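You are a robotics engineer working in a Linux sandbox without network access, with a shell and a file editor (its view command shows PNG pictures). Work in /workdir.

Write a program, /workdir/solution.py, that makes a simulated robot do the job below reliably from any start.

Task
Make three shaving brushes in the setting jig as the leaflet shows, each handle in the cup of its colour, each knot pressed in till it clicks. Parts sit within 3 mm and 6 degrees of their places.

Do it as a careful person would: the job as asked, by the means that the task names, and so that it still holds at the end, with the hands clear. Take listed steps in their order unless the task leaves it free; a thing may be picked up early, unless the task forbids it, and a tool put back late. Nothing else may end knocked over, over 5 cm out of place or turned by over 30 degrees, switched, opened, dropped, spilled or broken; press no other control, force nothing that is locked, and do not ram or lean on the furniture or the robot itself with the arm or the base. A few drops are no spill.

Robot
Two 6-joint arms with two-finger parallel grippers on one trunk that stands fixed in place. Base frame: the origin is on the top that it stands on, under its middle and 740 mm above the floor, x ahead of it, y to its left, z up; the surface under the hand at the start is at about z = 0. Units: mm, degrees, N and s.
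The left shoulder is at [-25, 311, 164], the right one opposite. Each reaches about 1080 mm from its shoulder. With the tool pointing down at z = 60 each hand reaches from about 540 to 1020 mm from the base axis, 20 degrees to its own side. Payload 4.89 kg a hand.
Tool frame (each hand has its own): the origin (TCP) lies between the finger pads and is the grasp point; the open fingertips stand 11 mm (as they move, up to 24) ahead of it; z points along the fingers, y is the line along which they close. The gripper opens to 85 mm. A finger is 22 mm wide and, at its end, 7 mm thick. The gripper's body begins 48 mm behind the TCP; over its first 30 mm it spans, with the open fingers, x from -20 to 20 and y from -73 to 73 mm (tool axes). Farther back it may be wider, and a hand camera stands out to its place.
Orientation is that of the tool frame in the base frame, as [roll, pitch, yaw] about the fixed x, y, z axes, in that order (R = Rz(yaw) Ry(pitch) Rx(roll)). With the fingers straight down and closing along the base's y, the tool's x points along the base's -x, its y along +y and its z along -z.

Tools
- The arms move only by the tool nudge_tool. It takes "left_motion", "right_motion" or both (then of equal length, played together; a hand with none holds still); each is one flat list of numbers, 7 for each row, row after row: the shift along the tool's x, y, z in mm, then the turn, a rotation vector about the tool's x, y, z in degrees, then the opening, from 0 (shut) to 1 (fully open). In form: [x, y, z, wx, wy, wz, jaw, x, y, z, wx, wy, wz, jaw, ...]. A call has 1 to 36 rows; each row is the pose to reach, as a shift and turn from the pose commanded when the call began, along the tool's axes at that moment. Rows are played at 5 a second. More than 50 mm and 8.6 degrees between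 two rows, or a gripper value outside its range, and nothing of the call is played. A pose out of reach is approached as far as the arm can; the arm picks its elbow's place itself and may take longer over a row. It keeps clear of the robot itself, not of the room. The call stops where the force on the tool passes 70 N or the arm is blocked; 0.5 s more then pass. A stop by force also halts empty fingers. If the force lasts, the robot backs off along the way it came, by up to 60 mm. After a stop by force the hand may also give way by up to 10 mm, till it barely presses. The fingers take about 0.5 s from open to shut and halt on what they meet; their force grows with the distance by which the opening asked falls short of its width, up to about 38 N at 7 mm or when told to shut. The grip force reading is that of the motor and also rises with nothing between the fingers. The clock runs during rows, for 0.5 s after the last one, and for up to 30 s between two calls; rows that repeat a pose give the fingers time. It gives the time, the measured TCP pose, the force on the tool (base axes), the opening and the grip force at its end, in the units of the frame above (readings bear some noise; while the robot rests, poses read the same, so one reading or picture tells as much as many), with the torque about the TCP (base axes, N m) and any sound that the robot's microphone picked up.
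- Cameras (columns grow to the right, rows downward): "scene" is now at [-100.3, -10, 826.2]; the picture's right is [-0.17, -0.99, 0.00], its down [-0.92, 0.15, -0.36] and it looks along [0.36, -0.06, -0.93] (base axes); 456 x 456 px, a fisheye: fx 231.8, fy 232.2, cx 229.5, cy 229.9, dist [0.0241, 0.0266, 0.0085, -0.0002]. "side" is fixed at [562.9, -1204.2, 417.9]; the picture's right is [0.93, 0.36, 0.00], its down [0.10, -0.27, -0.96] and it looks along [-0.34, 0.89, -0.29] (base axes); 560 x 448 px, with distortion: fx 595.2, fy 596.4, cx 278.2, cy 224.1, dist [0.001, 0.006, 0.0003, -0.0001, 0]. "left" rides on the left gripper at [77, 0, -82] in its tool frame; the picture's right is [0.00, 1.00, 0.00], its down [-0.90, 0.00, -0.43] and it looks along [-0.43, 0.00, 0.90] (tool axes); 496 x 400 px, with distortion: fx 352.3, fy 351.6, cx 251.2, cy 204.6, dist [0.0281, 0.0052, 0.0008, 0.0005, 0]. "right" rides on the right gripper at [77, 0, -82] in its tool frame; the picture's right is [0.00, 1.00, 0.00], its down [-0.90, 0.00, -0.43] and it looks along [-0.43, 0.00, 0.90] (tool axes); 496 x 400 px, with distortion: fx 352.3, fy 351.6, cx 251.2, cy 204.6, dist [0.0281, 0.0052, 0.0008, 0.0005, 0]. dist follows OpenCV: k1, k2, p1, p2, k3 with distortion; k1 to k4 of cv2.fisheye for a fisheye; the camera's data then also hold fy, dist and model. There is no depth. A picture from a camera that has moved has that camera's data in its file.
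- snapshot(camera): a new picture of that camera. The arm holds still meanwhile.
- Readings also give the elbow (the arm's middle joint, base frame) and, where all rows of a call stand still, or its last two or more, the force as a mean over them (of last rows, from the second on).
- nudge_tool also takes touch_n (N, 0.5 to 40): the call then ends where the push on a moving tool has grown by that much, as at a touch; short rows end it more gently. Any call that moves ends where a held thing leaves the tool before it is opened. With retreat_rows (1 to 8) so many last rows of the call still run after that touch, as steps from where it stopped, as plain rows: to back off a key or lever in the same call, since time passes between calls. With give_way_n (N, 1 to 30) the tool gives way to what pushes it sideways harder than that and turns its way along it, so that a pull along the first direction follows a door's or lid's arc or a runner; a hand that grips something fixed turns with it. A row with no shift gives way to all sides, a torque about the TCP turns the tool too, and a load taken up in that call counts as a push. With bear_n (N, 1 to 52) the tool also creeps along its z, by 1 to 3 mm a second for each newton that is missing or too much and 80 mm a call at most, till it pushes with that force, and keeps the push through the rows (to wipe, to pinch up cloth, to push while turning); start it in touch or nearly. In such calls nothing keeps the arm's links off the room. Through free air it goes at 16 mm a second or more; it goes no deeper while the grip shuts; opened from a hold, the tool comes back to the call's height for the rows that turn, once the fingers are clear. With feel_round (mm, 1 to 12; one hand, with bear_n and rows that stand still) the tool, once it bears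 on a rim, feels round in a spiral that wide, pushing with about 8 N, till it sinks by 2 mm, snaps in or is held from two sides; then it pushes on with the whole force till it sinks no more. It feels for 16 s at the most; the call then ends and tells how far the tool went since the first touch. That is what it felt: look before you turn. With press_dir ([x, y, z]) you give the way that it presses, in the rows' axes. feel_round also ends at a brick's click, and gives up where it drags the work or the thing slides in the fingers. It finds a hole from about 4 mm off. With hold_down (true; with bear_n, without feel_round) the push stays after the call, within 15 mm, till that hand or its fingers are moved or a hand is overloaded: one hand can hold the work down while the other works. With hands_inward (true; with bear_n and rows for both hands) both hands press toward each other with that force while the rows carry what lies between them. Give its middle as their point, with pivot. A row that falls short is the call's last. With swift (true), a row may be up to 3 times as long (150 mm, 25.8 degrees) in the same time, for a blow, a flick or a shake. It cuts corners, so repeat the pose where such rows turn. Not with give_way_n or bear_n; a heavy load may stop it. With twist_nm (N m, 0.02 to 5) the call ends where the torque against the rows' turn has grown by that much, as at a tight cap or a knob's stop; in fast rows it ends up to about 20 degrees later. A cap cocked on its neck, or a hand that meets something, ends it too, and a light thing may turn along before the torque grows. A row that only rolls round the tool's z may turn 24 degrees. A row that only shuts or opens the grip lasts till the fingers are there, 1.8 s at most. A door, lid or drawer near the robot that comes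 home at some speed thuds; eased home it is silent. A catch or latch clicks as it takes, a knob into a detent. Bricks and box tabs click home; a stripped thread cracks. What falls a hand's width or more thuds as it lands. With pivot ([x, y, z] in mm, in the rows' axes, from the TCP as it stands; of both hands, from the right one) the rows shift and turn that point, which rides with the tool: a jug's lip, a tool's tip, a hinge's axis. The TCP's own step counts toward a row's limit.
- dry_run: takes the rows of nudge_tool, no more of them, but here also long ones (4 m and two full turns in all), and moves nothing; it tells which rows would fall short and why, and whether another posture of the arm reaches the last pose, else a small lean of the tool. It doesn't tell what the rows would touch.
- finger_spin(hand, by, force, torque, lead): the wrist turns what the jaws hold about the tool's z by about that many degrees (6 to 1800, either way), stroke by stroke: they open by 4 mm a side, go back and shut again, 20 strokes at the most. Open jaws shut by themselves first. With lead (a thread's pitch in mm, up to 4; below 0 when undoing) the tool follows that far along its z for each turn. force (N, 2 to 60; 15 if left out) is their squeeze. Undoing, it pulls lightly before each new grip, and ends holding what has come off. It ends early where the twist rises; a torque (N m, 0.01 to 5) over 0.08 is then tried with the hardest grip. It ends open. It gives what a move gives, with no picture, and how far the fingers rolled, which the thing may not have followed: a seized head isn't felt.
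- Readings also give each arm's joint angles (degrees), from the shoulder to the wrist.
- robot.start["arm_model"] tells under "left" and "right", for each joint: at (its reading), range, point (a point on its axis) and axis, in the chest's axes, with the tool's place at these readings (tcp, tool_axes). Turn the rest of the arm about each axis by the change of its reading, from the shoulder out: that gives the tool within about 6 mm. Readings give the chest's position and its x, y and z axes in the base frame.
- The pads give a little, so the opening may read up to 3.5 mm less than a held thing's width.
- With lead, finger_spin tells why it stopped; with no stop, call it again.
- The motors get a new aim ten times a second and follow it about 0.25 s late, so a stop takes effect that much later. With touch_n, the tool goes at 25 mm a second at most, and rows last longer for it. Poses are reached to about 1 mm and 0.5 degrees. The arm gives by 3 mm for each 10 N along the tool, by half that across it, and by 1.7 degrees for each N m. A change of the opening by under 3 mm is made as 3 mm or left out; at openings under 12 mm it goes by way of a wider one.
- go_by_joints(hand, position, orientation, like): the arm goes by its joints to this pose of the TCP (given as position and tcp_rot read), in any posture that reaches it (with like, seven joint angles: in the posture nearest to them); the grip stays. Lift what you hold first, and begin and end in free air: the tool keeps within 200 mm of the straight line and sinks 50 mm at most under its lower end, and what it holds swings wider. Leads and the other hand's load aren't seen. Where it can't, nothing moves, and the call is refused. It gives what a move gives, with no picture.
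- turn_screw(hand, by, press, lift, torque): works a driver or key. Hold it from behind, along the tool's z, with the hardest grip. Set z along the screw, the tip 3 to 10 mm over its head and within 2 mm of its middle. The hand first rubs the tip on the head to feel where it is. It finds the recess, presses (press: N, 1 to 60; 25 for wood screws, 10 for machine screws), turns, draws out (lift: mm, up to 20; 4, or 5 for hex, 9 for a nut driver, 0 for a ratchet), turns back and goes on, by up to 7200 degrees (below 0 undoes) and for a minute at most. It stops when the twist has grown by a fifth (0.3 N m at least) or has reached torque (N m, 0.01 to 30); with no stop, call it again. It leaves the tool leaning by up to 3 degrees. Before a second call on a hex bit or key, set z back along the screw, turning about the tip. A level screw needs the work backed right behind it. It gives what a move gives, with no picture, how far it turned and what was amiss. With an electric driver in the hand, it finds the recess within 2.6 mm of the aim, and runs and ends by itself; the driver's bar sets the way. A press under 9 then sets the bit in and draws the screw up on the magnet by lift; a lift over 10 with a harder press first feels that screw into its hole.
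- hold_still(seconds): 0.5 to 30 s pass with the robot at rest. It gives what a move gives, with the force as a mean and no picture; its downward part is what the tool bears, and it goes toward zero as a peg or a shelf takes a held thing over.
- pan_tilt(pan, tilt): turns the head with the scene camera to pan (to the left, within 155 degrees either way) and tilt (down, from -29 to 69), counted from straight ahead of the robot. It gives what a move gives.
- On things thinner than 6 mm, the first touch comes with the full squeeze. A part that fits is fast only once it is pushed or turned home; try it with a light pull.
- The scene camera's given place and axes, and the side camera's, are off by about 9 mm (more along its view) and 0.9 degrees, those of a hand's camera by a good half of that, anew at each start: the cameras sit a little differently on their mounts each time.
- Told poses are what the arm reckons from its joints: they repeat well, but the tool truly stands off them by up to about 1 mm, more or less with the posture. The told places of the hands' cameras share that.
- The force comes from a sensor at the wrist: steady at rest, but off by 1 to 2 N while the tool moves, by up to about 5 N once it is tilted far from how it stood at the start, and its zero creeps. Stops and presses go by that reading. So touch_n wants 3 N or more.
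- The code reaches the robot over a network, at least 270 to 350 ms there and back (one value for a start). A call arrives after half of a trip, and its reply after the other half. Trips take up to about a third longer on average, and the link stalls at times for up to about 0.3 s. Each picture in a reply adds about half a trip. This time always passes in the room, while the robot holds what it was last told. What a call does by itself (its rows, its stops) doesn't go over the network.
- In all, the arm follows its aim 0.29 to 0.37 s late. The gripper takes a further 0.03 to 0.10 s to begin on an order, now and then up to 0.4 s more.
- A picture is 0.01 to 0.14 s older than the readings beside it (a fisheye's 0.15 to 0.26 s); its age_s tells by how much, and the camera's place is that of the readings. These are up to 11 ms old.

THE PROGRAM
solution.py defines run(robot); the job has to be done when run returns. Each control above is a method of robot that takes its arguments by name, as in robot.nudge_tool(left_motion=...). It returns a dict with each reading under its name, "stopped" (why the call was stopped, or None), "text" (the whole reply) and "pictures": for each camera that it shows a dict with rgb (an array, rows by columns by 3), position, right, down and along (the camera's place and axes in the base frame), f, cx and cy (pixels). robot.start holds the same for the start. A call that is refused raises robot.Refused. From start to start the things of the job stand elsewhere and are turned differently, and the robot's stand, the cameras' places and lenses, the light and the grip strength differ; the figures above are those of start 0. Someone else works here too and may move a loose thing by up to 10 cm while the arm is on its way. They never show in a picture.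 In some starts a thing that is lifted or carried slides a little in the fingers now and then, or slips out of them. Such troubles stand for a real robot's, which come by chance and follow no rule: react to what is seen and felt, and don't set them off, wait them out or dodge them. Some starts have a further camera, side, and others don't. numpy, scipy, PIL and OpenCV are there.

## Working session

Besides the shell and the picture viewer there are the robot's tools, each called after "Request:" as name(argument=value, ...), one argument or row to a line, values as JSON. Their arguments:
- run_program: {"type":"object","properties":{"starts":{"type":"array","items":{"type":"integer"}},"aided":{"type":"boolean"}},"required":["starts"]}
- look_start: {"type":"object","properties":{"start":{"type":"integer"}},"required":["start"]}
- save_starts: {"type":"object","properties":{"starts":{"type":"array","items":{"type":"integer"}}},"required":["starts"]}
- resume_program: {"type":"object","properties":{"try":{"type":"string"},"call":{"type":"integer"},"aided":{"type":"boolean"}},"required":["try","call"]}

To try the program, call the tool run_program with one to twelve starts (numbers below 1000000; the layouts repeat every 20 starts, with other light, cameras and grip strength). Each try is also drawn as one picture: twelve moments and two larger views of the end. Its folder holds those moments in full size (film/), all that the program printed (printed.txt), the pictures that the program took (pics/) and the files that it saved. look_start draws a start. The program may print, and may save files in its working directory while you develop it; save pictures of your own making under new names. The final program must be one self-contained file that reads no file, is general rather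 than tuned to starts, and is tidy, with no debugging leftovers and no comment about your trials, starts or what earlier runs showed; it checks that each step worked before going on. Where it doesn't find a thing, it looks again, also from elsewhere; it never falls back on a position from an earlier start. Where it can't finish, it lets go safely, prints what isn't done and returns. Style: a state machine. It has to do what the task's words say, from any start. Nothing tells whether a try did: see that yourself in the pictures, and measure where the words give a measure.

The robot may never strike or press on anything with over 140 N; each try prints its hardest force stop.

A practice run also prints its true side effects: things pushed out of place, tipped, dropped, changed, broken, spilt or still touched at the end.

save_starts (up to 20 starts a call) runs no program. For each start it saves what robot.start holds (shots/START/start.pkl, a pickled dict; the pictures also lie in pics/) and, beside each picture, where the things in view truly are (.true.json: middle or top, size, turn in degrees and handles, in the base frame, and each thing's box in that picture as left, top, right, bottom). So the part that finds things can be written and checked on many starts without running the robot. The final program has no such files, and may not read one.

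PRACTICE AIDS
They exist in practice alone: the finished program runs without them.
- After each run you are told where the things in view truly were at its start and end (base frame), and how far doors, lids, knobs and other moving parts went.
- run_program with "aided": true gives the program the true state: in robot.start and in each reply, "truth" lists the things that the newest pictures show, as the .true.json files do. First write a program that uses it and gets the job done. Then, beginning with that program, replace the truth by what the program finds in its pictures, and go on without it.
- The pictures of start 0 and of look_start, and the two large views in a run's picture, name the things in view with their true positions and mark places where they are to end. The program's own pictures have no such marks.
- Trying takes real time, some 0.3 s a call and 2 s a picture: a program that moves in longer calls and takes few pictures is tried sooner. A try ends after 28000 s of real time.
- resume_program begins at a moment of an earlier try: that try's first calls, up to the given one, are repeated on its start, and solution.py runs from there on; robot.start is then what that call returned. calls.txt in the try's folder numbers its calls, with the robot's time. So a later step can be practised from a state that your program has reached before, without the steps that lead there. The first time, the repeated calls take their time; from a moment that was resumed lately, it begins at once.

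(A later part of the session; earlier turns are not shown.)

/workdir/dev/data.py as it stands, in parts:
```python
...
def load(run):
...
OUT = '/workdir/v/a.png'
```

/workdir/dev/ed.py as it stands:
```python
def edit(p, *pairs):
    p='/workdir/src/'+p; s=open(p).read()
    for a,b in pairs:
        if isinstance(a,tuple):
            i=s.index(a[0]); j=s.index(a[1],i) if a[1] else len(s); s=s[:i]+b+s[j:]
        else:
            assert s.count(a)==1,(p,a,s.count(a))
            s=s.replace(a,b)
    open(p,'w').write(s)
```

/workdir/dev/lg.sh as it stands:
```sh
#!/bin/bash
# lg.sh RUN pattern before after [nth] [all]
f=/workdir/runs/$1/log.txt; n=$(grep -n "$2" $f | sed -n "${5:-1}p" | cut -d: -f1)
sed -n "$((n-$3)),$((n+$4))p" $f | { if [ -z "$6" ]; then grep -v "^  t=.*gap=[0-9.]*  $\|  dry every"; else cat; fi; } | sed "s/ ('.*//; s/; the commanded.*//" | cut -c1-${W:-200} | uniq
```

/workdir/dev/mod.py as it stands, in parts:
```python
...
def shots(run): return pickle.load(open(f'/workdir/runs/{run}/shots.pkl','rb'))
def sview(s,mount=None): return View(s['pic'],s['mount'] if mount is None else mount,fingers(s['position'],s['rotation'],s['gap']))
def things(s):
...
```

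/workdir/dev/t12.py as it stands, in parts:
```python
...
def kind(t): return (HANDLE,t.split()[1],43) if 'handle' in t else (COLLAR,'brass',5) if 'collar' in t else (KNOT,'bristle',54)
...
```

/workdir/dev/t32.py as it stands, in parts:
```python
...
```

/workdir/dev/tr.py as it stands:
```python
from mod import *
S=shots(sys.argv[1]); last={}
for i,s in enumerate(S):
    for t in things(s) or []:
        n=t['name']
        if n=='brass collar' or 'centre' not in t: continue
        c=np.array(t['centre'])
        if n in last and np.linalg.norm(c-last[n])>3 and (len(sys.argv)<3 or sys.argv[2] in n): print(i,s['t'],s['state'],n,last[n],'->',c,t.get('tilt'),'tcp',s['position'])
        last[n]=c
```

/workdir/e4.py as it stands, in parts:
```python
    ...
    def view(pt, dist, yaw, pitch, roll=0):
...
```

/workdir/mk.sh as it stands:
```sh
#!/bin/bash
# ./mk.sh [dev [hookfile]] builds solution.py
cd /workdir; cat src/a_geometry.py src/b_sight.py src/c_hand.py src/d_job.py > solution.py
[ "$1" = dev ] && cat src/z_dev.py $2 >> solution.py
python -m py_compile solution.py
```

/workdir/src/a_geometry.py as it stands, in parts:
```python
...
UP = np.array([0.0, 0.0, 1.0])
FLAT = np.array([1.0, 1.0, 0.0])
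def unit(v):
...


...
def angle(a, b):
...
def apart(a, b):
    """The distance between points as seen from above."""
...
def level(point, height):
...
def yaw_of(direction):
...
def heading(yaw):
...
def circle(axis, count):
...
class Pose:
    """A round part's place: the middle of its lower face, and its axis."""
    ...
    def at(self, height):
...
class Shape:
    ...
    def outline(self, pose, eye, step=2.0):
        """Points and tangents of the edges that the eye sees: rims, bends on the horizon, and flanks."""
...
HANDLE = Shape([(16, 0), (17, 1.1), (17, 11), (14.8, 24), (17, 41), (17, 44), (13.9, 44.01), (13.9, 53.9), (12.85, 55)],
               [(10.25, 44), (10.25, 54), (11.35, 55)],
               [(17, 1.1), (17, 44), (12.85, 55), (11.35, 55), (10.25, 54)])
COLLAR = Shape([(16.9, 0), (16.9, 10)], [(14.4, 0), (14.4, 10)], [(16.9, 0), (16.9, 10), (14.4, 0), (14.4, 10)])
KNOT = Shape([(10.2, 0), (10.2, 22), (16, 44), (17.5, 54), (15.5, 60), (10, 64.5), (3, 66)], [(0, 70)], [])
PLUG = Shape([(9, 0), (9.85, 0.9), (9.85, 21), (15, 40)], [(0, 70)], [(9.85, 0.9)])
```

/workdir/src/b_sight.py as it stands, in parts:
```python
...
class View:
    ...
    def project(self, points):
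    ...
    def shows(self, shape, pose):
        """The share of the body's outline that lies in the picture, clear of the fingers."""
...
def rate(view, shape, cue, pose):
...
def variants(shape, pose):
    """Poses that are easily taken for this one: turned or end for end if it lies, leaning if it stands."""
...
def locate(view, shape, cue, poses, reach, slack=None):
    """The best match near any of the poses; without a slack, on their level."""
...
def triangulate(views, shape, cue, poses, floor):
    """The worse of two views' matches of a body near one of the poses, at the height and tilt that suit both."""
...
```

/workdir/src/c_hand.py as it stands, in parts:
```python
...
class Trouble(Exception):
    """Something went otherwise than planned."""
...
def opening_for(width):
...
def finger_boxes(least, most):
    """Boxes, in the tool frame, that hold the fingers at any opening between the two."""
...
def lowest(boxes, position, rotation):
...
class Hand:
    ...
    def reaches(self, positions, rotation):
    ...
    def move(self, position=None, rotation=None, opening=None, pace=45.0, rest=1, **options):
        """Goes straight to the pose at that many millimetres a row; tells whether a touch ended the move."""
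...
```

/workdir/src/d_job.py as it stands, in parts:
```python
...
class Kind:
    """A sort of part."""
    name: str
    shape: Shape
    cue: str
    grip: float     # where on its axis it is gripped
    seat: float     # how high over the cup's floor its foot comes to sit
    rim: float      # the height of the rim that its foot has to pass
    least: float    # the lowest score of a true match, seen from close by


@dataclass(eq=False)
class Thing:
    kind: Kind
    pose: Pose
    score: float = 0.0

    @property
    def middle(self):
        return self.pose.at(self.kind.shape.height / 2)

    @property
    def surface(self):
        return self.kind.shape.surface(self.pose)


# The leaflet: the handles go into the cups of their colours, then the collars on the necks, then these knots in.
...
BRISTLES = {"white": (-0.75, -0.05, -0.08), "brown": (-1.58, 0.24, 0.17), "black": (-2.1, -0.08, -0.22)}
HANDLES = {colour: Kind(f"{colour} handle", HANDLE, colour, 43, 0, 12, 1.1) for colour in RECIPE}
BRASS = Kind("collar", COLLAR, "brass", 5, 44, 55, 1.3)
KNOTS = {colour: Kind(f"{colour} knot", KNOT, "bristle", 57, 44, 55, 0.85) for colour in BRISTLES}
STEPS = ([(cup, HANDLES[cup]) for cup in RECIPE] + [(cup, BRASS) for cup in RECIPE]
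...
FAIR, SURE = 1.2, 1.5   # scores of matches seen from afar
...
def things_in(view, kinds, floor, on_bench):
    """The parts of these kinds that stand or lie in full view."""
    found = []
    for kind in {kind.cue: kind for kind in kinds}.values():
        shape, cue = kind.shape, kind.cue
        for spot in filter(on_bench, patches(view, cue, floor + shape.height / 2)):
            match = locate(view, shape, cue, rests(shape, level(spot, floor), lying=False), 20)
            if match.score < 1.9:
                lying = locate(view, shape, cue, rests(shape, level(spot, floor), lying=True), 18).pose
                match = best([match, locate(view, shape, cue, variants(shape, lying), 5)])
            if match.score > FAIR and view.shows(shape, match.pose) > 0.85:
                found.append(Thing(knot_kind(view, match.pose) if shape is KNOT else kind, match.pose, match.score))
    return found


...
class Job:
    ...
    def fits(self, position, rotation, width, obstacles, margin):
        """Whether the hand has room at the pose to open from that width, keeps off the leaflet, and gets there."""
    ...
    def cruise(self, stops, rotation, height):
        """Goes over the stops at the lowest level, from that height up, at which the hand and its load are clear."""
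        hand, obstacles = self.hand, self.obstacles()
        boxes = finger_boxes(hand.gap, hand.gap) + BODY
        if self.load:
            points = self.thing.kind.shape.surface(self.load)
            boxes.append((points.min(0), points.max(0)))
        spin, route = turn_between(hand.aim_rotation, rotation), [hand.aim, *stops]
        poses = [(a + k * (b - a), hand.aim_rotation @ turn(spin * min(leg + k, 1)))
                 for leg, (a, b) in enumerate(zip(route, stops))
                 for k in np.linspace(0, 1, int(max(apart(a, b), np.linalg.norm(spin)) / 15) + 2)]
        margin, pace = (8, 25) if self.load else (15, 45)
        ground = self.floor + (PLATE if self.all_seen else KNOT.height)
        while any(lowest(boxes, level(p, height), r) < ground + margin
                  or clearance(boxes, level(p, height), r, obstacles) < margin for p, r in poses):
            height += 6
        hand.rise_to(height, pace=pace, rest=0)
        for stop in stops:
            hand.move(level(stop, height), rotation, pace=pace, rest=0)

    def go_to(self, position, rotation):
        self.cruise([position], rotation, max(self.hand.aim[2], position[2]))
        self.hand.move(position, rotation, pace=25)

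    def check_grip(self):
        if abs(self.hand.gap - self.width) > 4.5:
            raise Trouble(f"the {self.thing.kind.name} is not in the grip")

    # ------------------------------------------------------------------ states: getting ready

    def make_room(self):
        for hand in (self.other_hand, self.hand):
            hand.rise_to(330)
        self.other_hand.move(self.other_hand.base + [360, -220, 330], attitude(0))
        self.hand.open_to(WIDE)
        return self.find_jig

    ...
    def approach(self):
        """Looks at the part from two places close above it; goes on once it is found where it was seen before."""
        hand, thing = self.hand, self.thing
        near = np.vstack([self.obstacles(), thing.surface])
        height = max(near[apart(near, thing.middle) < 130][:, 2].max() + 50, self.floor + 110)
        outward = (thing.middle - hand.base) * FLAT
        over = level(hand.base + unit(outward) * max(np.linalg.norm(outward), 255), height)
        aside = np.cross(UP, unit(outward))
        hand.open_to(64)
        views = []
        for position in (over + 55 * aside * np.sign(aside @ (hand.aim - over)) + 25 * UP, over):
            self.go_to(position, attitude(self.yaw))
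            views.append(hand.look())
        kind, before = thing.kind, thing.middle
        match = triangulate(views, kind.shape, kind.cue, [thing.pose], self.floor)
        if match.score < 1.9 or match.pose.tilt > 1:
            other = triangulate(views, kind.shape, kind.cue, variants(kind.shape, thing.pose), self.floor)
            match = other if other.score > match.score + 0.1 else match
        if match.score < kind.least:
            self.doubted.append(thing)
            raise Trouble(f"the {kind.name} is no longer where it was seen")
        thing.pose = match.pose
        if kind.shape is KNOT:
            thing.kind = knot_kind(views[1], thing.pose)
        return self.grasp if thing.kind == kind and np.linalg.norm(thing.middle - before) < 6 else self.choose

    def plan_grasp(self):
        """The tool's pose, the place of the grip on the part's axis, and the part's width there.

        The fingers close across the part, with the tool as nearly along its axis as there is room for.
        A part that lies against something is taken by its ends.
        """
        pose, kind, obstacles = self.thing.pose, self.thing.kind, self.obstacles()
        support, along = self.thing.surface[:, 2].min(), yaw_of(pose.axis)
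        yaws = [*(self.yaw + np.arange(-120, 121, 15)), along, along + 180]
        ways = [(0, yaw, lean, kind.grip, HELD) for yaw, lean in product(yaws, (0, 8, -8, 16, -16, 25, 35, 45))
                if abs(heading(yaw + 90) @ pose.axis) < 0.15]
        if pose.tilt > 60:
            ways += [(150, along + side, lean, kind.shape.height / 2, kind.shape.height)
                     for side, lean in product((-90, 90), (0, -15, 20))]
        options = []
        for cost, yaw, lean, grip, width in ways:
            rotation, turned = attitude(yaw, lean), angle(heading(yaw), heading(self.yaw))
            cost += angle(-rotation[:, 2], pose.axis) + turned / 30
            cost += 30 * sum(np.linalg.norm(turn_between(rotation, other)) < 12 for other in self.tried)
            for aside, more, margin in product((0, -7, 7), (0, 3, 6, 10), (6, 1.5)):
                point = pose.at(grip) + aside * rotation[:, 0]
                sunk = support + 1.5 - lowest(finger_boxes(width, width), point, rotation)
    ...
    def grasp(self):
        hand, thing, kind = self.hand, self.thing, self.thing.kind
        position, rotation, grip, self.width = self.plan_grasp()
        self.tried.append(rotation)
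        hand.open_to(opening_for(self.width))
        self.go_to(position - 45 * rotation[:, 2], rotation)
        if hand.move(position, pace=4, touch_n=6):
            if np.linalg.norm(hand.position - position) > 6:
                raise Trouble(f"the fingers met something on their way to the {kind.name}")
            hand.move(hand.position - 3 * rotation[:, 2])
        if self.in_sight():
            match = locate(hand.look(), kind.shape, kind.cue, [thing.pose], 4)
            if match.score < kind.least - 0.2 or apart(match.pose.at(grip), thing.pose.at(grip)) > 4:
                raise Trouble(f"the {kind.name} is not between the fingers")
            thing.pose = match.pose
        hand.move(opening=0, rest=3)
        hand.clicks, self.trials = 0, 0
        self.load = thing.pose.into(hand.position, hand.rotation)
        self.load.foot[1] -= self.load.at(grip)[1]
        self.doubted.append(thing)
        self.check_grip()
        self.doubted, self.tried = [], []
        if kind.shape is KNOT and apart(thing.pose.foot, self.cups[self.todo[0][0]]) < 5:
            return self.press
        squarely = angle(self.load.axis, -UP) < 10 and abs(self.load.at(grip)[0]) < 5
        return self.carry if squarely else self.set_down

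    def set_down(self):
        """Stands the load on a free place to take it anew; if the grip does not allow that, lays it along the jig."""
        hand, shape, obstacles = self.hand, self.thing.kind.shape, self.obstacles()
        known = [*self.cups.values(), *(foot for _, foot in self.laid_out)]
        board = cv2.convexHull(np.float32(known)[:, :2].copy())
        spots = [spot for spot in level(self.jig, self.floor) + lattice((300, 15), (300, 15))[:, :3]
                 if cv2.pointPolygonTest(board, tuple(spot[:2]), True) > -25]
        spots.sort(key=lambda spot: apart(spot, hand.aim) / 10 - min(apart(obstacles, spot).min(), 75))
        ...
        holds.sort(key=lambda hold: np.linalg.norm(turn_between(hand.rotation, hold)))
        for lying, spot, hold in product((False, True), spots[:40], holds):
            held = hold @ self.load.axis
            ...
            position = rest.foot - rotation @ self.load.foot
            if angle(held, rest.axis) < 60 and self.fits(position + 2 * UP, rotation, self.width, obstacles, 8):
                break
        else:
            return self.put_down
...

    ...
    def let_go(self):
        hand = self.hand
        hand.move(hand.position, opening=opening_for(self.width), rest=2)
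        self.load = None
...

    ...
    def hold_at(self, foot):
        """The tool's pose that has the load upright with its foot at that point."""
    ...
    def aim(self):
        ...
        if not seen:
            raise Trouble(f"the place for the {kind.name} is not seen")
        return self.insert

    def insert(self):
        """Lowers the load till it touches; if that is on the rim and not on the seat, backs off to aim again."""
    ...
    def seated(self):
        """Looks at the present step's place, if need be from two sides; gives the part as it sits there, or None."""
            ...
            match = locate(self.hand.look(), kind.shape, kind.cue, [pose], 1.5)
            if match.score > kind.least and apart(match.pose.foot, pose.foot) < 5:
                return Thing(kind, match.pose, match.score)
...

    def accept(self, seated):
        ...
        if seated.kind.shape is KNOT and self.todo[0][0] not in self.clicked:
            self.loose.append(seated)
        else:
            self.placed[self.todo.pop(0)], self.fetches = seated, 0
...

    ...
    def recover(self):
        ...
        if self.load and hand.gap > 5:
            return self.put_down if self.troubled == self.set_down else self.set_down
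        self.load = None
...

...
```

```bash
cd /workdir/dev && ./lg.sh 015_start2 "no room" 14 0; echo; W=260 ./lg.sh 015_start18 "not between" 24 125; python tr.py 015_start18 "white" | cut -c1-150
```

```text
= black knot [250.0, -595.0, 42.0] 0 2.40; brown knot [490.0, -337.0, 25.0] 81 1.74
choose
approach
  SNAP 79
  SNAP 80
  ~ triangulate [ 475.1 -363.8   18.1] tilt 84 e 0.61 m 0.50
= [ 475.1 -363.8   18.1] [0.52 0.85 0.11]
grasp
TROUBLE there is no room to take the brown knot

  SNAP 62
  ~ triangulate [ 346.3 -463.1   32.6] tilt 87 e 0.45 m 0.69
= [ 346.3 -463.1   32.6] [0.16 0.99 0.05]
choose
approach
  SNAP 63
  SNAP 64
  ~ triangulate [ 346.2 -468.6   29.5] tilt 84 e 0.45 m 0.65
  ~ triangulate [ 344.4 -464.    31.7] tilt 96 e 0.41 m 0.64
= [ 346.2 -468.6   29.5] [0.16 0.98 0.11]
grasp
  SNAP 65
  ~ locate [ 350.2 -462.3   29.5] tilt 84 e 0.38 m 0.51
TROUBLE the white knot is not between the fingers
recover
survey
  SNAP 66
  SNAP 67
= black knot [248.0, -593.0, 42.0] 0 2.09; brown knot [390.0, -594.0, 42.0] 0 1.95; white knot [357.0, -434.0, 25.0] 81 1.70
choose
approach
  SNAP 68
  SNAP 69
  ~ triangulate [ 345.6 -467.2   29.5] tilt 81 e 0.46 m 0.65
  ~ triangulate [ 350.4 -466.3   22.3] tilt 82 e 0.47 m 0.63
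= [ 345.6 -467.2   29.5] [0.16 0.97 0.16]
choose
approach
  SNAP 70
  SNAP 71
  ~ triangulate [ 347.3 -463.6   30.2] tilt 92 e 0.49 m 0.67
  ~ triangulate [ 344.7 -463.9   33.5] tilt 82 e 0.53 m 0.69
= [ 347.3 -463.6   30.2] [ 0.17  0.98 -0.04]
choose
approach
  SNAP 72
  SNAP 73
  ~ triangulate [ 349.7 -465.8   25. ] tilt 92 e 0.48 m 0.61
  ~ triangulate [ 342.1 -465.7   33.2] tilt 94 e 0.44 m 0.64
= [ 349.7 -465.8   25. ] [ 0.15  0.99 -0.03]
grasp
TROUBLE there is no room to take the white knot
recover
survey
  SNAP 74
  SNAP 75
= black knot [250.0, -594.0, 42.0] 0 2.28; brown knot [389.0, -594.0, 42.0] 0 1.76; white knot [355.0, -443.0, 25.0] 81 1.59
choose
approach
  SNAP 76
  SNAP 77
  ~ triangulate [ 349.6 -466.    24.4] tilt 83 e 0.51 m 0.65
  ~ triangulate [ 349.8 -465.9   23.7] tilt 83 e 0.50 m 0.65
= [ 349.6 -466.    24.4] [0.11 0.99 0.12]
choose
approach
  SNAP 78
  SNAP 79
  ~ triangulate [ 345.4 -467.8   34.8] tilt 85 e 0.48 m 0.68
  ~ triangulate [ 345.2 -467.3   32.9] tilt 84 e 0.48 m 0.66
= [ 345.4 -467.8   34.8] [0.14 0.99 0.08]
choose
approach
  SNAP 80
  SNAP 81
  ~ triangulate [ 344.7 -466.9   33.6] tilt 86 e 0.48 m 0.61
  ~ triangulate [ 344.9 -466.8   32.7] tilt 86 e 0.47 m 0.61
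= [ 344.7 -466.9   33.6] [0.17 0.98 0.06]
grasp
  SNAP 82
  ~ locate [ 348.1 -464.    33.6] tilt 86 e 0.14 m 0.49
TROUBLE the white knot is not in the grip
recover
  t=624.1 n=4 p=[352.3, -423.7, 85.1] r=[-179.7, -15.8, 79.9] F=[0.6, -0.9, -0.3] gap=0.0 stopped in row 4 (right hand): the held thing left the tool
TROUBLE stopped in row 4 (right hand): the held thing left the tool
recover
survey
  SNAP 83
  SNAP 84
60 490.1 survey white bristle knot [ 320. -595.   42.] -> [ 359. -434.   24.] 81 tcp [ 355.5 -420.4  254.3]
```

```bash
cd /workdir/dev && cat > ov.py <<'E'
from mod import *
# ov.py RUN name idx... : crops round the true thing, with the believed outline
S=shots(sys.argv[1]); ims=[]
for i in sys.argv[3:]:
    s=S[int(i)]; v=sview(s); im=cv2.resize(s['pic']['rgb'][:,:,::-1],None,fx=2,fy=2,interpolation=cv2.INTER_CUBIC)
    T=[t for t in things(s) or [] if sys.argv[2] in t['name'] and 'centre' in t]
    nxt=S[min(int(i)+1,len(S)-1)] if s['state']=='approach' and S[int(i)-1]['state']=='approach' else s
    name,foot,axis=nxt['thing'] or s['thing']; shape=KNOT if 'knot' in name else HANDLE if 'handle' in name else COLLAR
    pose=Pose(foot,axis); c=pose.at(shape.height/2)
    for p in v.project(shape.outline(pose,v.eye,3)[0]): cv2.circle(im,tuple(int(x) for x in p*2+.5),1,(0,255,0),-1)
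    if T:
        t=min(T,key=lambda t:np.linalg.norm(t['centre']-c)); c=np.array(t['centre'],float); print(i,t['centre'],t.get('tilt'),t.get('yaw'),pose.at(shape.height/2))
        cv2.circle(im,tuple(int(x) for x in v.project(c)*2),3,(0,0,255),-1)
    u=np.clip(v.project(c)*2-200,0,[992-400,800-400]).astype(int); im=im[u[1]:u[1]+400,u[0]:u[0]+400].copy()
    cv2.putText(im,f"{i} {s['state']}",(5,15),0,.5,(0,255,255),1); ims.append(im)
n=4 if len(ims)>6 or len(ims)==4 else 3
while len(ims)%n and len(ims)>n: ims.append(ims[0]*0)
cv2.imwrite(OUT,np.vstack([np.hstack(ims[i:i+n]) for i in range(0,len(ims),n)]))
E
python ov.py 015_start18 white 63 64 65 80 81 82
```

```text
63 [359.0, -434.0, 24.0] 81 -93.0 [ 351.47 -430.57   34.19]
64 [359.0, -434.0, 24.0] 81 -93.0 [ 351.39 -436.22   33.1 ]
65 [359.0, -434.0, 24.0] 81 -93.0 [ 351.39 -436.22   33.1 ]
80 [359.0, -434.0, 24.0] 81 -93.0 [ 349.97 -435.18   37.49]
81 [359.0, -434.0, 24.0] 81 -93.0 [ 350.31 -434.43   35.75]
82 [359.0, -434.0, 24.0] 81 -93.0 [ 350.31 -434.43   35.75]
```

View /workdir/v/a.png

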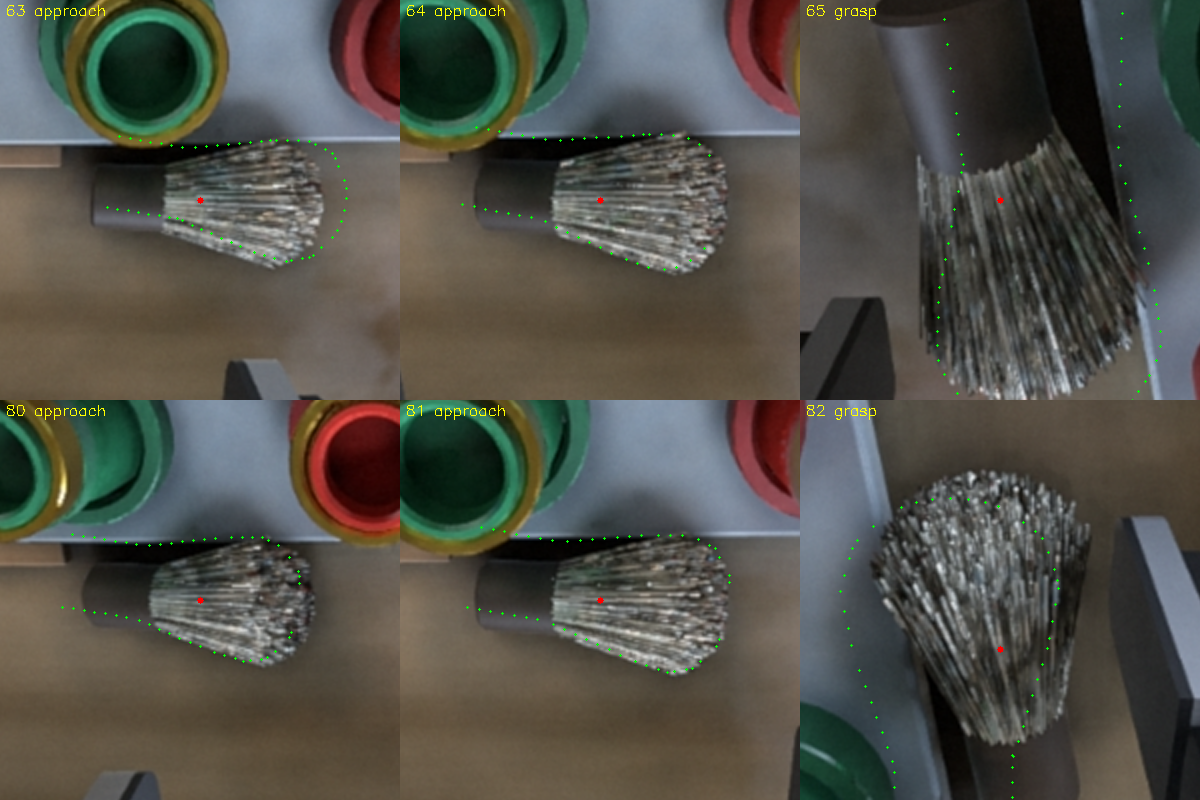

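```bash
cd /workdir/dev && cat > mkpairs.py <<'E'
from mod import *
import glob
D=[]
for run in [r.split('/')[-1] for r in sorted(glob.glob('/workdir/runs/0[1-9][0-9]_*'))]:
    if run<'011': continue
    try: S=shots(run)
    except Exception: continue
    i=0; seen=[]
    while i<len(S)-1:
        a,b=S[i],S[i+1]
        if a['state']==b['state']=='approach' and a['truth'] is not None:
            name,foot,axis=a['thing']; h={'knot':33,'ndle':27.5,'llar':5}[name[-4:]]; mid=foot+h*axis
            T=[t for t in (things(b) or []) if name.split()[-1] in t['name'] and 'centre' in t]
            t=min(T,key=lambda t:apart(np.array(t['centre']),mid),default=None)
            if t is not None and apart(np.array(t['centre']),mid)>20: t=None
            key=(name,tuple(np.round(np.array(t['centre'])/3)) if t else None)
            if seen.count(key)<2: D.append(dict(run=run,i=i,a=a,b=b,t=t,name=name,pose=(foot,axis)))
            seen.append(key); i+=2
        else: i+=1
pickle.dump(D,open('pairs.pkl','wb'))
import collections
print(collections.Counter((d['name'].split()[-1], 'none' if not d['t'] else 'up' if d['t']['tilt']<3 else 'lying' if d['t']['tilt']>70 else 'lean') for d in D))
E
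python mkpairs.py; ls -la pairs.pkl
cat > t33.py <<'E'
from mod import *
import multiprocessing as mp
D=pickle.load(open('pairs.pkl','rb'))
def kind_of(name): return BRASS if name=='collar' else (KNOTS if 'knot' in name else HANDLES)[name.split()[0]]
def old(views,kind,pose,floor):
    match = triangulate(views, kind.shape, kind.cue, [pose], floor)
    if match.score < 1.9 or match.pose.tilt > 1:
        other = triangulate(views, kind.shape, kind.cue, variants(kind.shape, pose), floor)
        match = other if other.score > match.score + 0.1 else match
    return match
F=[old]
def one(k):
    d=D[k]; kind=kind_of(d['name']); views=[sview(d['a']),sview(d['b'])]; floor=np.mean(list(d['a']['cups'].values()),0)[2]-12
    m=F[0](views,kind,Pose(*d['pose']),floor); c=m.pose.at(kind.shape.height/2)
    return k,m.edges,m.material,(c-d['t']['centre'] if d['t'] else c*np.nan),m.pose.tilt,yaw_of(m.pose.axis)
def cls(d): return 'none' if not d['t'] else 'up' if d['t']['tilt']<3 else 'lying' if d['t']['tilt']>70 else 'lean'
def test(sel,f=old,verbose=True):
    F[0]=f
    with mp.Pool(2) as p: R=p.map(one,[k for k,d in enumerate(D) if sel(d)])
    if verbose:
        for k,e,m,err,tilt,yaw in R: d=D[k]; print(d['run'],d['i'],d['name'],d['t'] and (d['t']['centre'],d['t']['tilt']),f'e {e:.2f} m {m:.2f}',np.round(err,1),f'{tilt:.0f} {yaw:.0f}')
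    return R
if __name__=='__main__': test(lambda d:'knot' in d['name'] and cls(d)!='up')
E
time python t33.py
```

```text
Counter({('collar', 'up'): 117, ('handle', 'up'): 98, ('knot', 'up'): 88, ('handle', 'lying'): 21, ('knot', 'lying'): 19, ('knot', 'none'): 6, ('collar', 'lean'): 4, ('collar', 'lying'): 3, ('knot', 'lean'): 1, ('handle', 'none'): 1})
-rw-r--r-- 1 agent agent 428072185 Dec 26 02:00 pairs.pkl
012_start16 66 brown knot ([395.0, -600.0, 43.0], 16) e 0.65 m 0.74 [-0.4  0.2  1.4] 16 -46
012_start7 69 white knot None e 0.47 m 0.17 [nan nan nan] 76 82
012_start7 71 white knot None e 0.43 m 0.21 [nan nan nan] 80 78
012_start9 132 white knot ([404.0, -157.0, 24.0], 81) e 0.46 m 0.58 [-1.6  0.5  2.1] 79 35
012_start9 135 white knot ([401.0, -141.0, 23.0], 82) e 0.46 m 0.59 [ 0.2  1.  -1. ] 84 83
013_start5 97 brown knot ([398.0, -501.0, 24.0], 81) e 0.63 m 0.61 [-0.8 -0.   0.9] 79 -11
013_start5 100 brown knot ([426.0, -441.0, 24.0], 81) e 0.36 m 0.57 [-1.  -0.7 -2.1] 75 -101
013_start5 102 brown knot ([426.0, -441.0, 24.0], 81) e 0.36 m 0.64 [ 0.7 -0.3  0.1] 80 -91
013_start9 55 white knot ([319.0, -706.0, 24.0], 81) e 0.44 m 0.55 [-1.1  0.5  1.4] 77 90
013_start9 58 white knot ([319.0, -706.0, 24.0], 81) e 0.49 m 0.59 [-0.9 -0.1  2. ] 75 90
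014_start10 72 black knot ([388.0, -451.0, 24.0], 81) e 0.92 m 0.62 [-0.3  0.3 -0.3] 76 9
014_start6 66 white knot ([398.0, -299.0, 24.0], 81) e 0.43 m 0.43 [ 1.6  0.5 -2.4] 83 1
014_start8 70 black knot ([373.0, -431.0, 24.0], 81) e 0.79 m 0.62 [-0.5  0.2 -0.8] 77 65
015_start1 71 white knot None e 0.47 m 0.17 [nan nan nan] 78 89
015_start1 73 white knot None e 0.50 m 0.14 [nan nan nan] 77 88
015_start13 81 black knot ([393.0, -449.0, 24.0], 81) e 0.92 m 0.59 [ 0.5 -0.2  0.8] 76 13
015_start18 61 white knot ([359.0, -434.0, 24.0], 81) e 0.45 m 0.69 [-7.5  3.4 10.2] 87 81
015_start18 63 white knot ([359.0, -434.0, 24.0], 81) e 0.45 m 0.65 [-7.6 -2.2  9.1] 84 81
015_start18 94 white knot None e 0.38 m 0.22 [nan nan nan] 92 99
015_start18 96 white knot None e 0.38 m 0.28 [nan nan nan] 96 97
015_start2 79 brown knot ([492.0, -337.0, 23.0], 83) e 0.61 m 0.50 [ 0.2  1.2 -1.4] 84 58
015_start2 82 brown knot ([492.0, -337.0, 23.0], 83) e 0.57 m 0.54 [-0.8  0.5  0. ] 81 59
015_start4 65 white knot ([327.0, -554.0, 29.0], 97) e 0.65 m 0.46 [-0.4  0.8  1.5] 86 86
015_start4 67 white knot ([327.0, -554.0, 29.0], 97) e 0.70 m 0.44 [-0.3  0.7  1.6] 86 86
015_start4 70 white knot ([412.0, -428.0, 24.0], 81) e 0.53 m 0.59 [-2.8  1.8  6.3] 75 87
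015_start4 72 white knot ([412.0, -428.0, 24.0], 81) e 0.52 m 0.56 [-2.   0.5  3.9] 72 89
real	0m6.441s
user	0m10.725s
sys	0m0.510s
```

```bash
cd /workdir/dev && cat > t34.py <<'E'
from t33 import *
import mod
def resting(shape, point, yaw=None):
    if yaw is None: return Pose(point, UP)
    axis = unit(heading(yaw) + (0.16 if shape is KNOT else 0) * UP)
    return Pose(point + shape.outer[1, 0] * UP - shape.height / 2 * axis * FLAT, axis)
def settled(shape, pose, eye, floor, yaw):
    middle = shape.height/2
    rest = resting(shape, floor*UP, yaw)
    seen = pose.at(middle)
    point = eye + (seen - eye) * (rest.at(middle)[2] - eye[2]) / (seen[2] - eye[2])
    return Pose(rest.foot + point * FLAT, rest.axis)
def both(views,kind,pose): return min((rate(v,kind.shape,kind.cue,pose) for v in views),key=lambda m:m.score)
def restfit(views,kind,pose,floor):
    shape=kind.shape
    yaws=[yaw_of(pose.axis)+d for d in range(-16,17,4)] if pose.tilt>45 else [None]
    m=locate(views[1],shape,kind.cue,[settled(shape,pose,views[1].eye,floor,y) for y in yaws],5)
    return both(views,kind,m.pose)
def new(views,kind,pose,floor):
    m=old(views,kind,pose,floor); return restfit(views,kind,m.pose,floor)
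sel=lambda d:'knot' in d['name'] and cls(d)!='up'
out=[]
for rims in ([],[(10.2,22)],[(10.2,0),(10.2,22)]):
    KNOT.rims=rims
    out.append((test(sel,old,0),test(sel,new,0)))
    R=test(lambda d:'knot' in d['name'] and cls(d)=='up' and d['run']<'015',old,0); E=np.array([r[3] for r in R]); s=np.array([2*r[1]+r[2] for r in R])
    print(rims,'up: err',np.abs(E).mean(0),np.abs(E).max(0),'score',s.min(),np.median(s),'mat',min(r[2] for r in R),'tilted',sum(r[4]>1 for r in R))
for j in range(len(out[0][0])):
    d=D[out[0][0][j][0]]; print(d['run'][2:].replace('_start','/'),d['name'][:2],cls(d)[:2],' | '.join(' '.join(f'{2*R[j][1]+R[j][2]:.2f}:{np.linalg.norm(R[j][3]):4.1f}' for R in o) for o in out))
E
python t34.py
```

```text
[] up: err [0.64 0.43 0.47] [8.24 3.5  3.72] score 1.157796886403715 1.6751175178111395 mat 0.63717216 tilted 5
[(10.2, 22)] up: err [0.46 0.27 0.26] [8.7  0.86 0.87] score 1.161119849425881 1.7237444784350835 mat 0.60720533 tilted 1
[(10.2, 0), (10.2, 22)] up: err [0.34 0.28 0.26] [1.25 0.86 0.87] score 1.261182849911049 1.6790711938558343 mat 0.6173737 tilted 0
2/16 br le 2.05: 1.4 1.26: 4.8 | 2.02: 1.4 1.16: 4.8 | 1.95: 2.0 1.05: 4.0
2/7 wh no 1.12: nan 0.66: nan | 0.86: nan 0.44: nan | 1.00: nan -0.03: nan
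2/7 wh no 1.07: nan 0.52: nan | 0.93: nan 0.47: nan | 0.93: nan 0.48: nan
2/9 wh ly 1.50: 2.6 1.48: 1.1 | 1.53: 2.9 1.47: 1.7 | 1.44: 2.3 1.39: 1.8
2/9 wh ly 1.51: 1.5 1.45: 2.5 | 1.61: 2.3 1.51: 2.3 | 1.71: 2.3 1.58: 2.4
3/5 br ly 1.86: 1.2 1.84: 0.6 | 1.80: 1.1 1.68: 1.2 | 1.60: 1.2 1.52: 1.1
3/5 br ly 1.29: 2.4 1.36: 1.9 | 1.42: 0.4 1.39: 0.7 | 1.48: 0.7 1.43: 0.6
3/5 br ly 1.36: 0.8 1.39: 1.0 | 1.41: 0.8 1.25: 0.7 | 1.51: 0.8 1.27: 0.7
3/9 wh ly 1.43: 1.9 1.40: 5.7 | 1.50: 1.9 1.38: 1.4 | 1.66: 2.1 1.55: 1.8
3/9 wh ly 1.57: 2.2 1.40: 5.6 | 1.59: 1.2 1.42: 1.6 | 1.76: 1.5 1.52: 1.9
4/10 bl ly 2.46: 0.5 2.48: 0.8 | 2.28: 0.5 2.27: 0.8 | 1.92: 0.5 1.89: 0.7
4/6 wh ly 1.29: 2.9 1.18: 0.7 | 1.34: 1.8 1.21: 1.1 | 1.23: 2.2 1.07: 1.0
4/8 bl ly 2.21: 1.0 2.18: 0.9 | 1.96: 1.5 1.97: 0.9 | 1.97: 1.4 1.92: 0.8
5/1 wh no 1.11: nan 0.39: nan | 0.91: nan 0.21: nan | 0.84: nan 0.38: nan
5/1 wh no 1.13: nan 0.05: nan | 0.92: nan 0.24: nan | 0.78: nan 0.17: nan
5/13 bl ly 2.42: 1.0 2.41: 1.0 | 2.23: 1.0 2.24: 0.9 | 1.89: 1.0 1.90: 0.9
5/18 wh ly 1.58:13.1 1.60: 5.2 | 1.71: 4.5 1.51: 0.9 | 1.71: 4.2 1.41: 0.9
5/18 wh ly 1.54:12.1 1.70: 4.8 | 1.49: 2.3 1.40: 4.8 | 1.43: 1.7 1.29: 4.7
5/18 wh no 0.99: nan -0.17: nan | 0.99: nan -0.14: nan | 0.80: nan -0.07: nan
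5/18 wh no 1.04: nan -0.09: nan | 0.79: nan 0.51: nan | 0.55: nan 0.25: nan
5/2 br ly 1.73: 1.8 1.58: 2.6 | 1.62: 0.7 1.30: 2.5 | 1.48: 0.7 1.17: 2.5
5/2 br ly 1.69: 1.0 1.60: 2.6 | 1.59: 1.0 1.45: 2.7 | 1.43: 1.0 1.36: 2.6
5/4 wh ly 1.75: 1.8 1.33: 7.2 | 1.71: 1.8 1.45: 5.4 | 1.61: 1.6 1.33: 5.3
5/4 wh ly 1.84: 1.8 1.24: 4.9 | 1.70: 1.8 1.25: 5.7 | 1.60: 1.5 1.23: 5.5
5/4 wh ly 1.64: 7.1 1.37: 1.2 | 1.53: 3.5 1.47: 1.0 | 1.65: 3.3 1.51: 1.0
5/4 wh ly 1.60: 4.5 1.27: 1.2 | 1.64: 4.0 1.45: 1.1 | 1.72: 3.6 1.51: 1.1
```

```bash
cd /workdir/dev && python - <<'E'
from ed import edit
edit('a_geometry.py',("(10, 64.5), (3, 66)], [(0, 70)], [])","(10, 64.5), (3, 66)], [(0, 70)],\n             [(10.2, 0), (10.2, 22)])"))
E
cat > t35.py <<'E'
from mod import *
import glob, multiprocessing as mp
def one(run):
    out=[]; n=0
    for i,s in enumerate(shots(run)):
        if s['truth'] is None or not s['cups']: continue
        floor=np.mean(list(s['cups'].values()),0)[2]-12
        T=[t for t in things(s) if 'knot' in t['name'] and 'centre' in t]
        if s['state']=='survey' and (n:=n+1)<=14 or s['state']=='survey' and s['todo']<=3 and n<30:
            v=sview(s)
            for th in things_in(v,[KNOTS['white']],floor,lambda p:p[0]<525):
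                if min(apart(th.middle,f) for f in s['cups'].values())<45 and not any(apart(np.array(t['centre']),th.middle)<12 for t in T): continue
                t=min(T,key=lambda t:apart(np.array(t['centre']),th.middle),default=None); ok=t is not None and apart(np.array(t['centre']),th.middle)<15
                m=rate(v,KNOT,'bristle',th.pose); out.append((('survey',ok,ok and t['tilt']>50),m.score,m.material,run,i,th.middle))
        if s['state']=='grasp' and 'knot' in s['thing'][0]:
            p=Pose(*s['thing'][1:]); ok=any(np.linalg.norm(t['centre']-p.at(33))<5 for t in T); m=locate(sview(s),KNOT,'bristle',[p],4)
            out.append((('grasp',ok,p.tilt>50),m.score,m.material,run,i,apart(m.pose.at(57),p.at(57))))
    return out
with mp.Pool(2) as p: R=sum(p.map(one,[r.split('/')[-1] for r in sorted(glob.glob('/workdir/runs/01[1-5]_*'))]),[])
pickle.dump(R,open('t35.pkl','wb'))
for k in sorted({r[0] for r in R}):
    v=np.array([r[1:3] for r in R if r[0]==k]); print(k,len(v),'score',np.percentile(v[:,0],[0,5,50,95,100]),'mat',np.percentile(v[:,1],[0,5,50,95,100]))
print('grasp shift',np.percentile([r[5] for r in R if r[0][:2]==('grasp',True)],[50,95,100]))
print([(r[3],r[4],round(r[1],2),round(r[2],2),r[5].round()) for r in R if r[0][:2]==('survey',False) and r[2]>0.3][:20])
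E
time python t35.py; python t32.py
```

```text
('grasp', False, np.False_) 3 score [1.41 1.45 1.79 1.91 1.93] mat [0.77 0.77 0.79 0.86 0.87]
('grasp', False, np.True_) 2 score [0.72 0.73 0.82 0.91 0.92] mat [0.5  0.5  0.54 0.57 0.58]
('grasp', True, np.False_) 82 score [1.31 1.43 1.72 2.   2.26] mat [0.57 0.64 0.75 0.8  0.88]
('grasp', True, np.True_) 10 score [1.27 1.3  1.66 2.17 2.18] mat [0.49 0.51 0.64 0.7  0.71]
('survey', np.False_, np.False_) 193 score [1.2  1.22 1.35 1.73 1.94] mat [-0.05  0.03  0.19  0.55  0.73]
('survey', np.True_, False) 471 score [1.21 1.62 2.06 2.31 2.45] mat [0.21 0.68 0.77 0.83 0.88]
('survey', np.True_, True) 26 score [1.31 1.36 1.55 1.93 2.01] mat [0.35 0.35 0.46 0.64 0.66]
grasp shift [0.41 1.88 3.75]
[('011_start19', 10, np.float64(1.36), np.float32(0.34), array([ 383., -182.,   42.])), ('011_start3', 10, np.float64(1.44), np.float32(0.56), array([ 384., -181.,   42.])), ('011_start5', 10, np.float64(1.77), np.float32(0.59), array([ 390., -180.,   42.])), ('011_start7', 10, np.float64(1.81), np.float32(0.59), array([ 389., -180.,   42.])), ('012_start5', 10, np.float64(1.76), np.float32(0.59), array([ 390., -180.,   42.])), ('012_start5', 14, np.float64(1.82), np.float32(0.69), array([ 382., -234.,   42.])), ('012_start5', 17, np.float64(1.72), np.float32(0.73), array([ 386., -242.,   42.])), ('012_start7', 10, np.float64(1.79), np.float32(0.55), array([ 389., -180.,   42.])), ('013_start10', 10, np.float64(1.51), np.float32(0.48), array([ 387., -181.,   42.])), ('013_start10', 10, np.float64(1.37), np.float32(0.31), array([ 381., -114.,   42.])), ('013_start10', 12, np.float64(1.33), np.float32(0.43), array([ 396., -169.,   25.])), ('013_start10', 26, np.float64(1.42), np.float32(0.31), array([ 377., -117.,   42.])), ('013_start10',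 46, np.float64(1.49), np.float32(0.36), array([ 377., -114.,   42.])), ('013_start11', 10, np.float64(1.45), np.float32(0.38), array([ 386., -180.,   42.])), ('013_start11', 12, np.float64(1.23), np.float32(0.37), array([ 388., -185.,   42.])), ('013_start5', 11, np.float64(1.74), np.float32(0.55), array([ 390., -180.,   42.])), ('013_start9', 10, np.float64(1.23), np.float32(0.41), array([ 382., -181.,   42.])), ('013_start9', 14, np.float64(1.31), np.float32(0.45), array([ 381., -180.,   42.])), ('014_start10', 10, np.float64(1.44), np.float32(0.39), array([ 389., -179.,   42.])), ('014_start10', 10, np.float64(1.44), np.float32(0.33), array([ 379., -113.,   42.]))]
('handle', True) 60 [0.62 0.19 1.63 0.06] [0.74 0.36 1.82 0.62] [0.81 0.63 2.2  3.07]
('collar', False) 60 [ 0.31 -0.05  0.62  0.13] [0.44 0.   0.87 1.55] [0.5  0.   1.   3.54]
('handle', False) 29 [ 0.05 -0.19  0.05  1.41] [ 0.1  -0.04  0.15  1.96] [0.14 0.03 0.28 3.27]
('collar', True) 44 [ 0.79 -0.03  1.59  0.06] [0.88 0.32 2.12 0.83] [0.91 0.59 2.39 1.39]
('knot', False) 44 [ 0.07 -0.11  0.1   0.37] [0.13 0.01 0.28 1.77] [0.36 0.13 0.75 3.9 ]
('knot', True) 32 [0.31 0.49 1.1  0.24] [0.51 0.61 1.61 1.09] [0.66 0.7  1.99 2.23]
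real	7m20.500s
user	12m38.993s
sys	0m4.186s
```

```bash
cd /workdir/dev && python - <<'E'
from ed import edit
edit('d_job.py',
("""    least: float    # the lowest score of a true match, seen from close by
""",'''    least: float    # the lowest score of a true match, seen from close by
    material: float  # the least of its material that a true match shows

    def borne_out(self, match, least=None):
        return match.score > (least or self.least) and match.material > self.material
'''),
("43, 0, 12, 1.1)","43, 0, 12, 1.1, 0.05)"),("5, 44, 55, 1.3)","5, 44, 55, 1.3, -0.2)"),("57, 44, 55, 0.85)","57, 44, 55, 0.85, 0.3)"),
("if match.score > FAIR and view.shows(shape, match.pose) > 0.85:","if kind.borne_out(match, FAIR) and view.shows(shape, match.pose) > 0.85:"),
("        if match.score < kind.least:\n","        if not kind.borne_out(match):\n"),
("if match.score < kind.least - 0.2 or apart","if not kind.borne_out(match, kind.least - 0.2) or apart"),
("if match.score > kind.least and apart","if kind.borne_out(match) and apart"),
("""        for stop in stops:
            hand.move(level(stop, height), rotation, pace=pace, rest=0)
""","""        for stop in stops:
            self.check_grip()
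            hand.move(level(stop, height), rotation, pace=pace, rest=0)
        self.check_grip()
"""),
(("    def check_grip(","    # ------------------------------------------------------------------ states: getting"),
'''    @property
    def gripping(self):
        return abs(self.hand.gap - self.width) < 4.5

    def check_grip(self):
        if self.load and not self.gripping:
            raise Trouble(f"the {self.thing.kind.name} is not in the grip")

'''),
("""        A part that lies against something is taken by its ends.
""","""        A part that lies against something is taken near its foot, or by its ends.
"""),
("""        if pose.tilt > 60:
            ways += [""","""        if pose.tilt > 60:
            ways += [(100, along + end, lean, 10, 2 * kind.shape.outer[1, 0]) for end, lean in product((0, 180), (0, 20))]
            ways += ["""),
("""            if angle(held, rest.axis) < 60 and self.fits(position + 2 * UP, rotation, self.width, obstacles, 8):
""","""            if (angle(held, rest.axis) < 60 and lowest(fingers, position, rotation) > self.floor - 1.5
                    and self.fits(position + 2 * UP, rotation, self.width, obstacles, 8)):
"""),
("""        for lying, spot, hold in product(""","""        fingers = finger_boxes(self.width, self.width)
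        for lying, spot, hold in product("""),
("opening=opening_for(self.width), rest=2)","opening=opening_for(max(self.width, hand.gap)), rest=2)"),
("""            raise Trouble(f"the place for the {kind.name} is not seen")
        return self.insert
""","""            raise Trouble(f"the place for the {kind.name} is not seen")
        position, rotation = self.hold_at(self.target + (kind.seat - 12) * UP)
        return self.insert if hand.reaches([position], rotation) else self.set_down
"""),
("            self.loose.append(seated)\n","            self.loose = [thing for thing in self.loose if thing.kind != seated.kind] + [seated]\n"),
("return self.put_down if self.troubled == self.set_down else self.set_down","return self.set_down if self.gripping and self.troubled != self.set_down else self.put_down"),
)
E
cd .. && ./mk.sh dev dev/hook_drop2.py; grep -n "def set_down" -A34 src/d_job.py | tail -22
```

```text
408-            held = hold @ self.load.axis
409-            rest = max(rests(shape, spot, lying), key=lambda pose: pose.axis @ held)
410-            rotation = swing(held, rest.axis) @ hold
411-            position = rest.foot - rotation @ self.load.foot
412-            if (angle(held, rest.axis) < 60 and lowest(fingers, position, rotation) > self.floor - 1.5
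413-                    and self.fits(position + 2 * UP, rotation, self.width, obstacles, 8)):
414-                break
415-        else:
416-            return self.put_down
417-        self.cruise([position], rotation, max(hand.aim[2], position[2]) + 20)
418-        hand.move(position + 20 * UP, pace=25)
419-        hand.move(position - 10 * UP, pace=2.5, touch_n=5)
420-        self.let_go()
421-        self.thing.pose = rest
422-        return self.choose
423-
424-    def put_down(self):
425-        """Lowers the load onto whatever is under it."""
426-        self.hand.move(level(self.hand.aim, self.floor), pace=3, touch_n=5)
427-        self.let_go()
428-        return self.survey
429-
```

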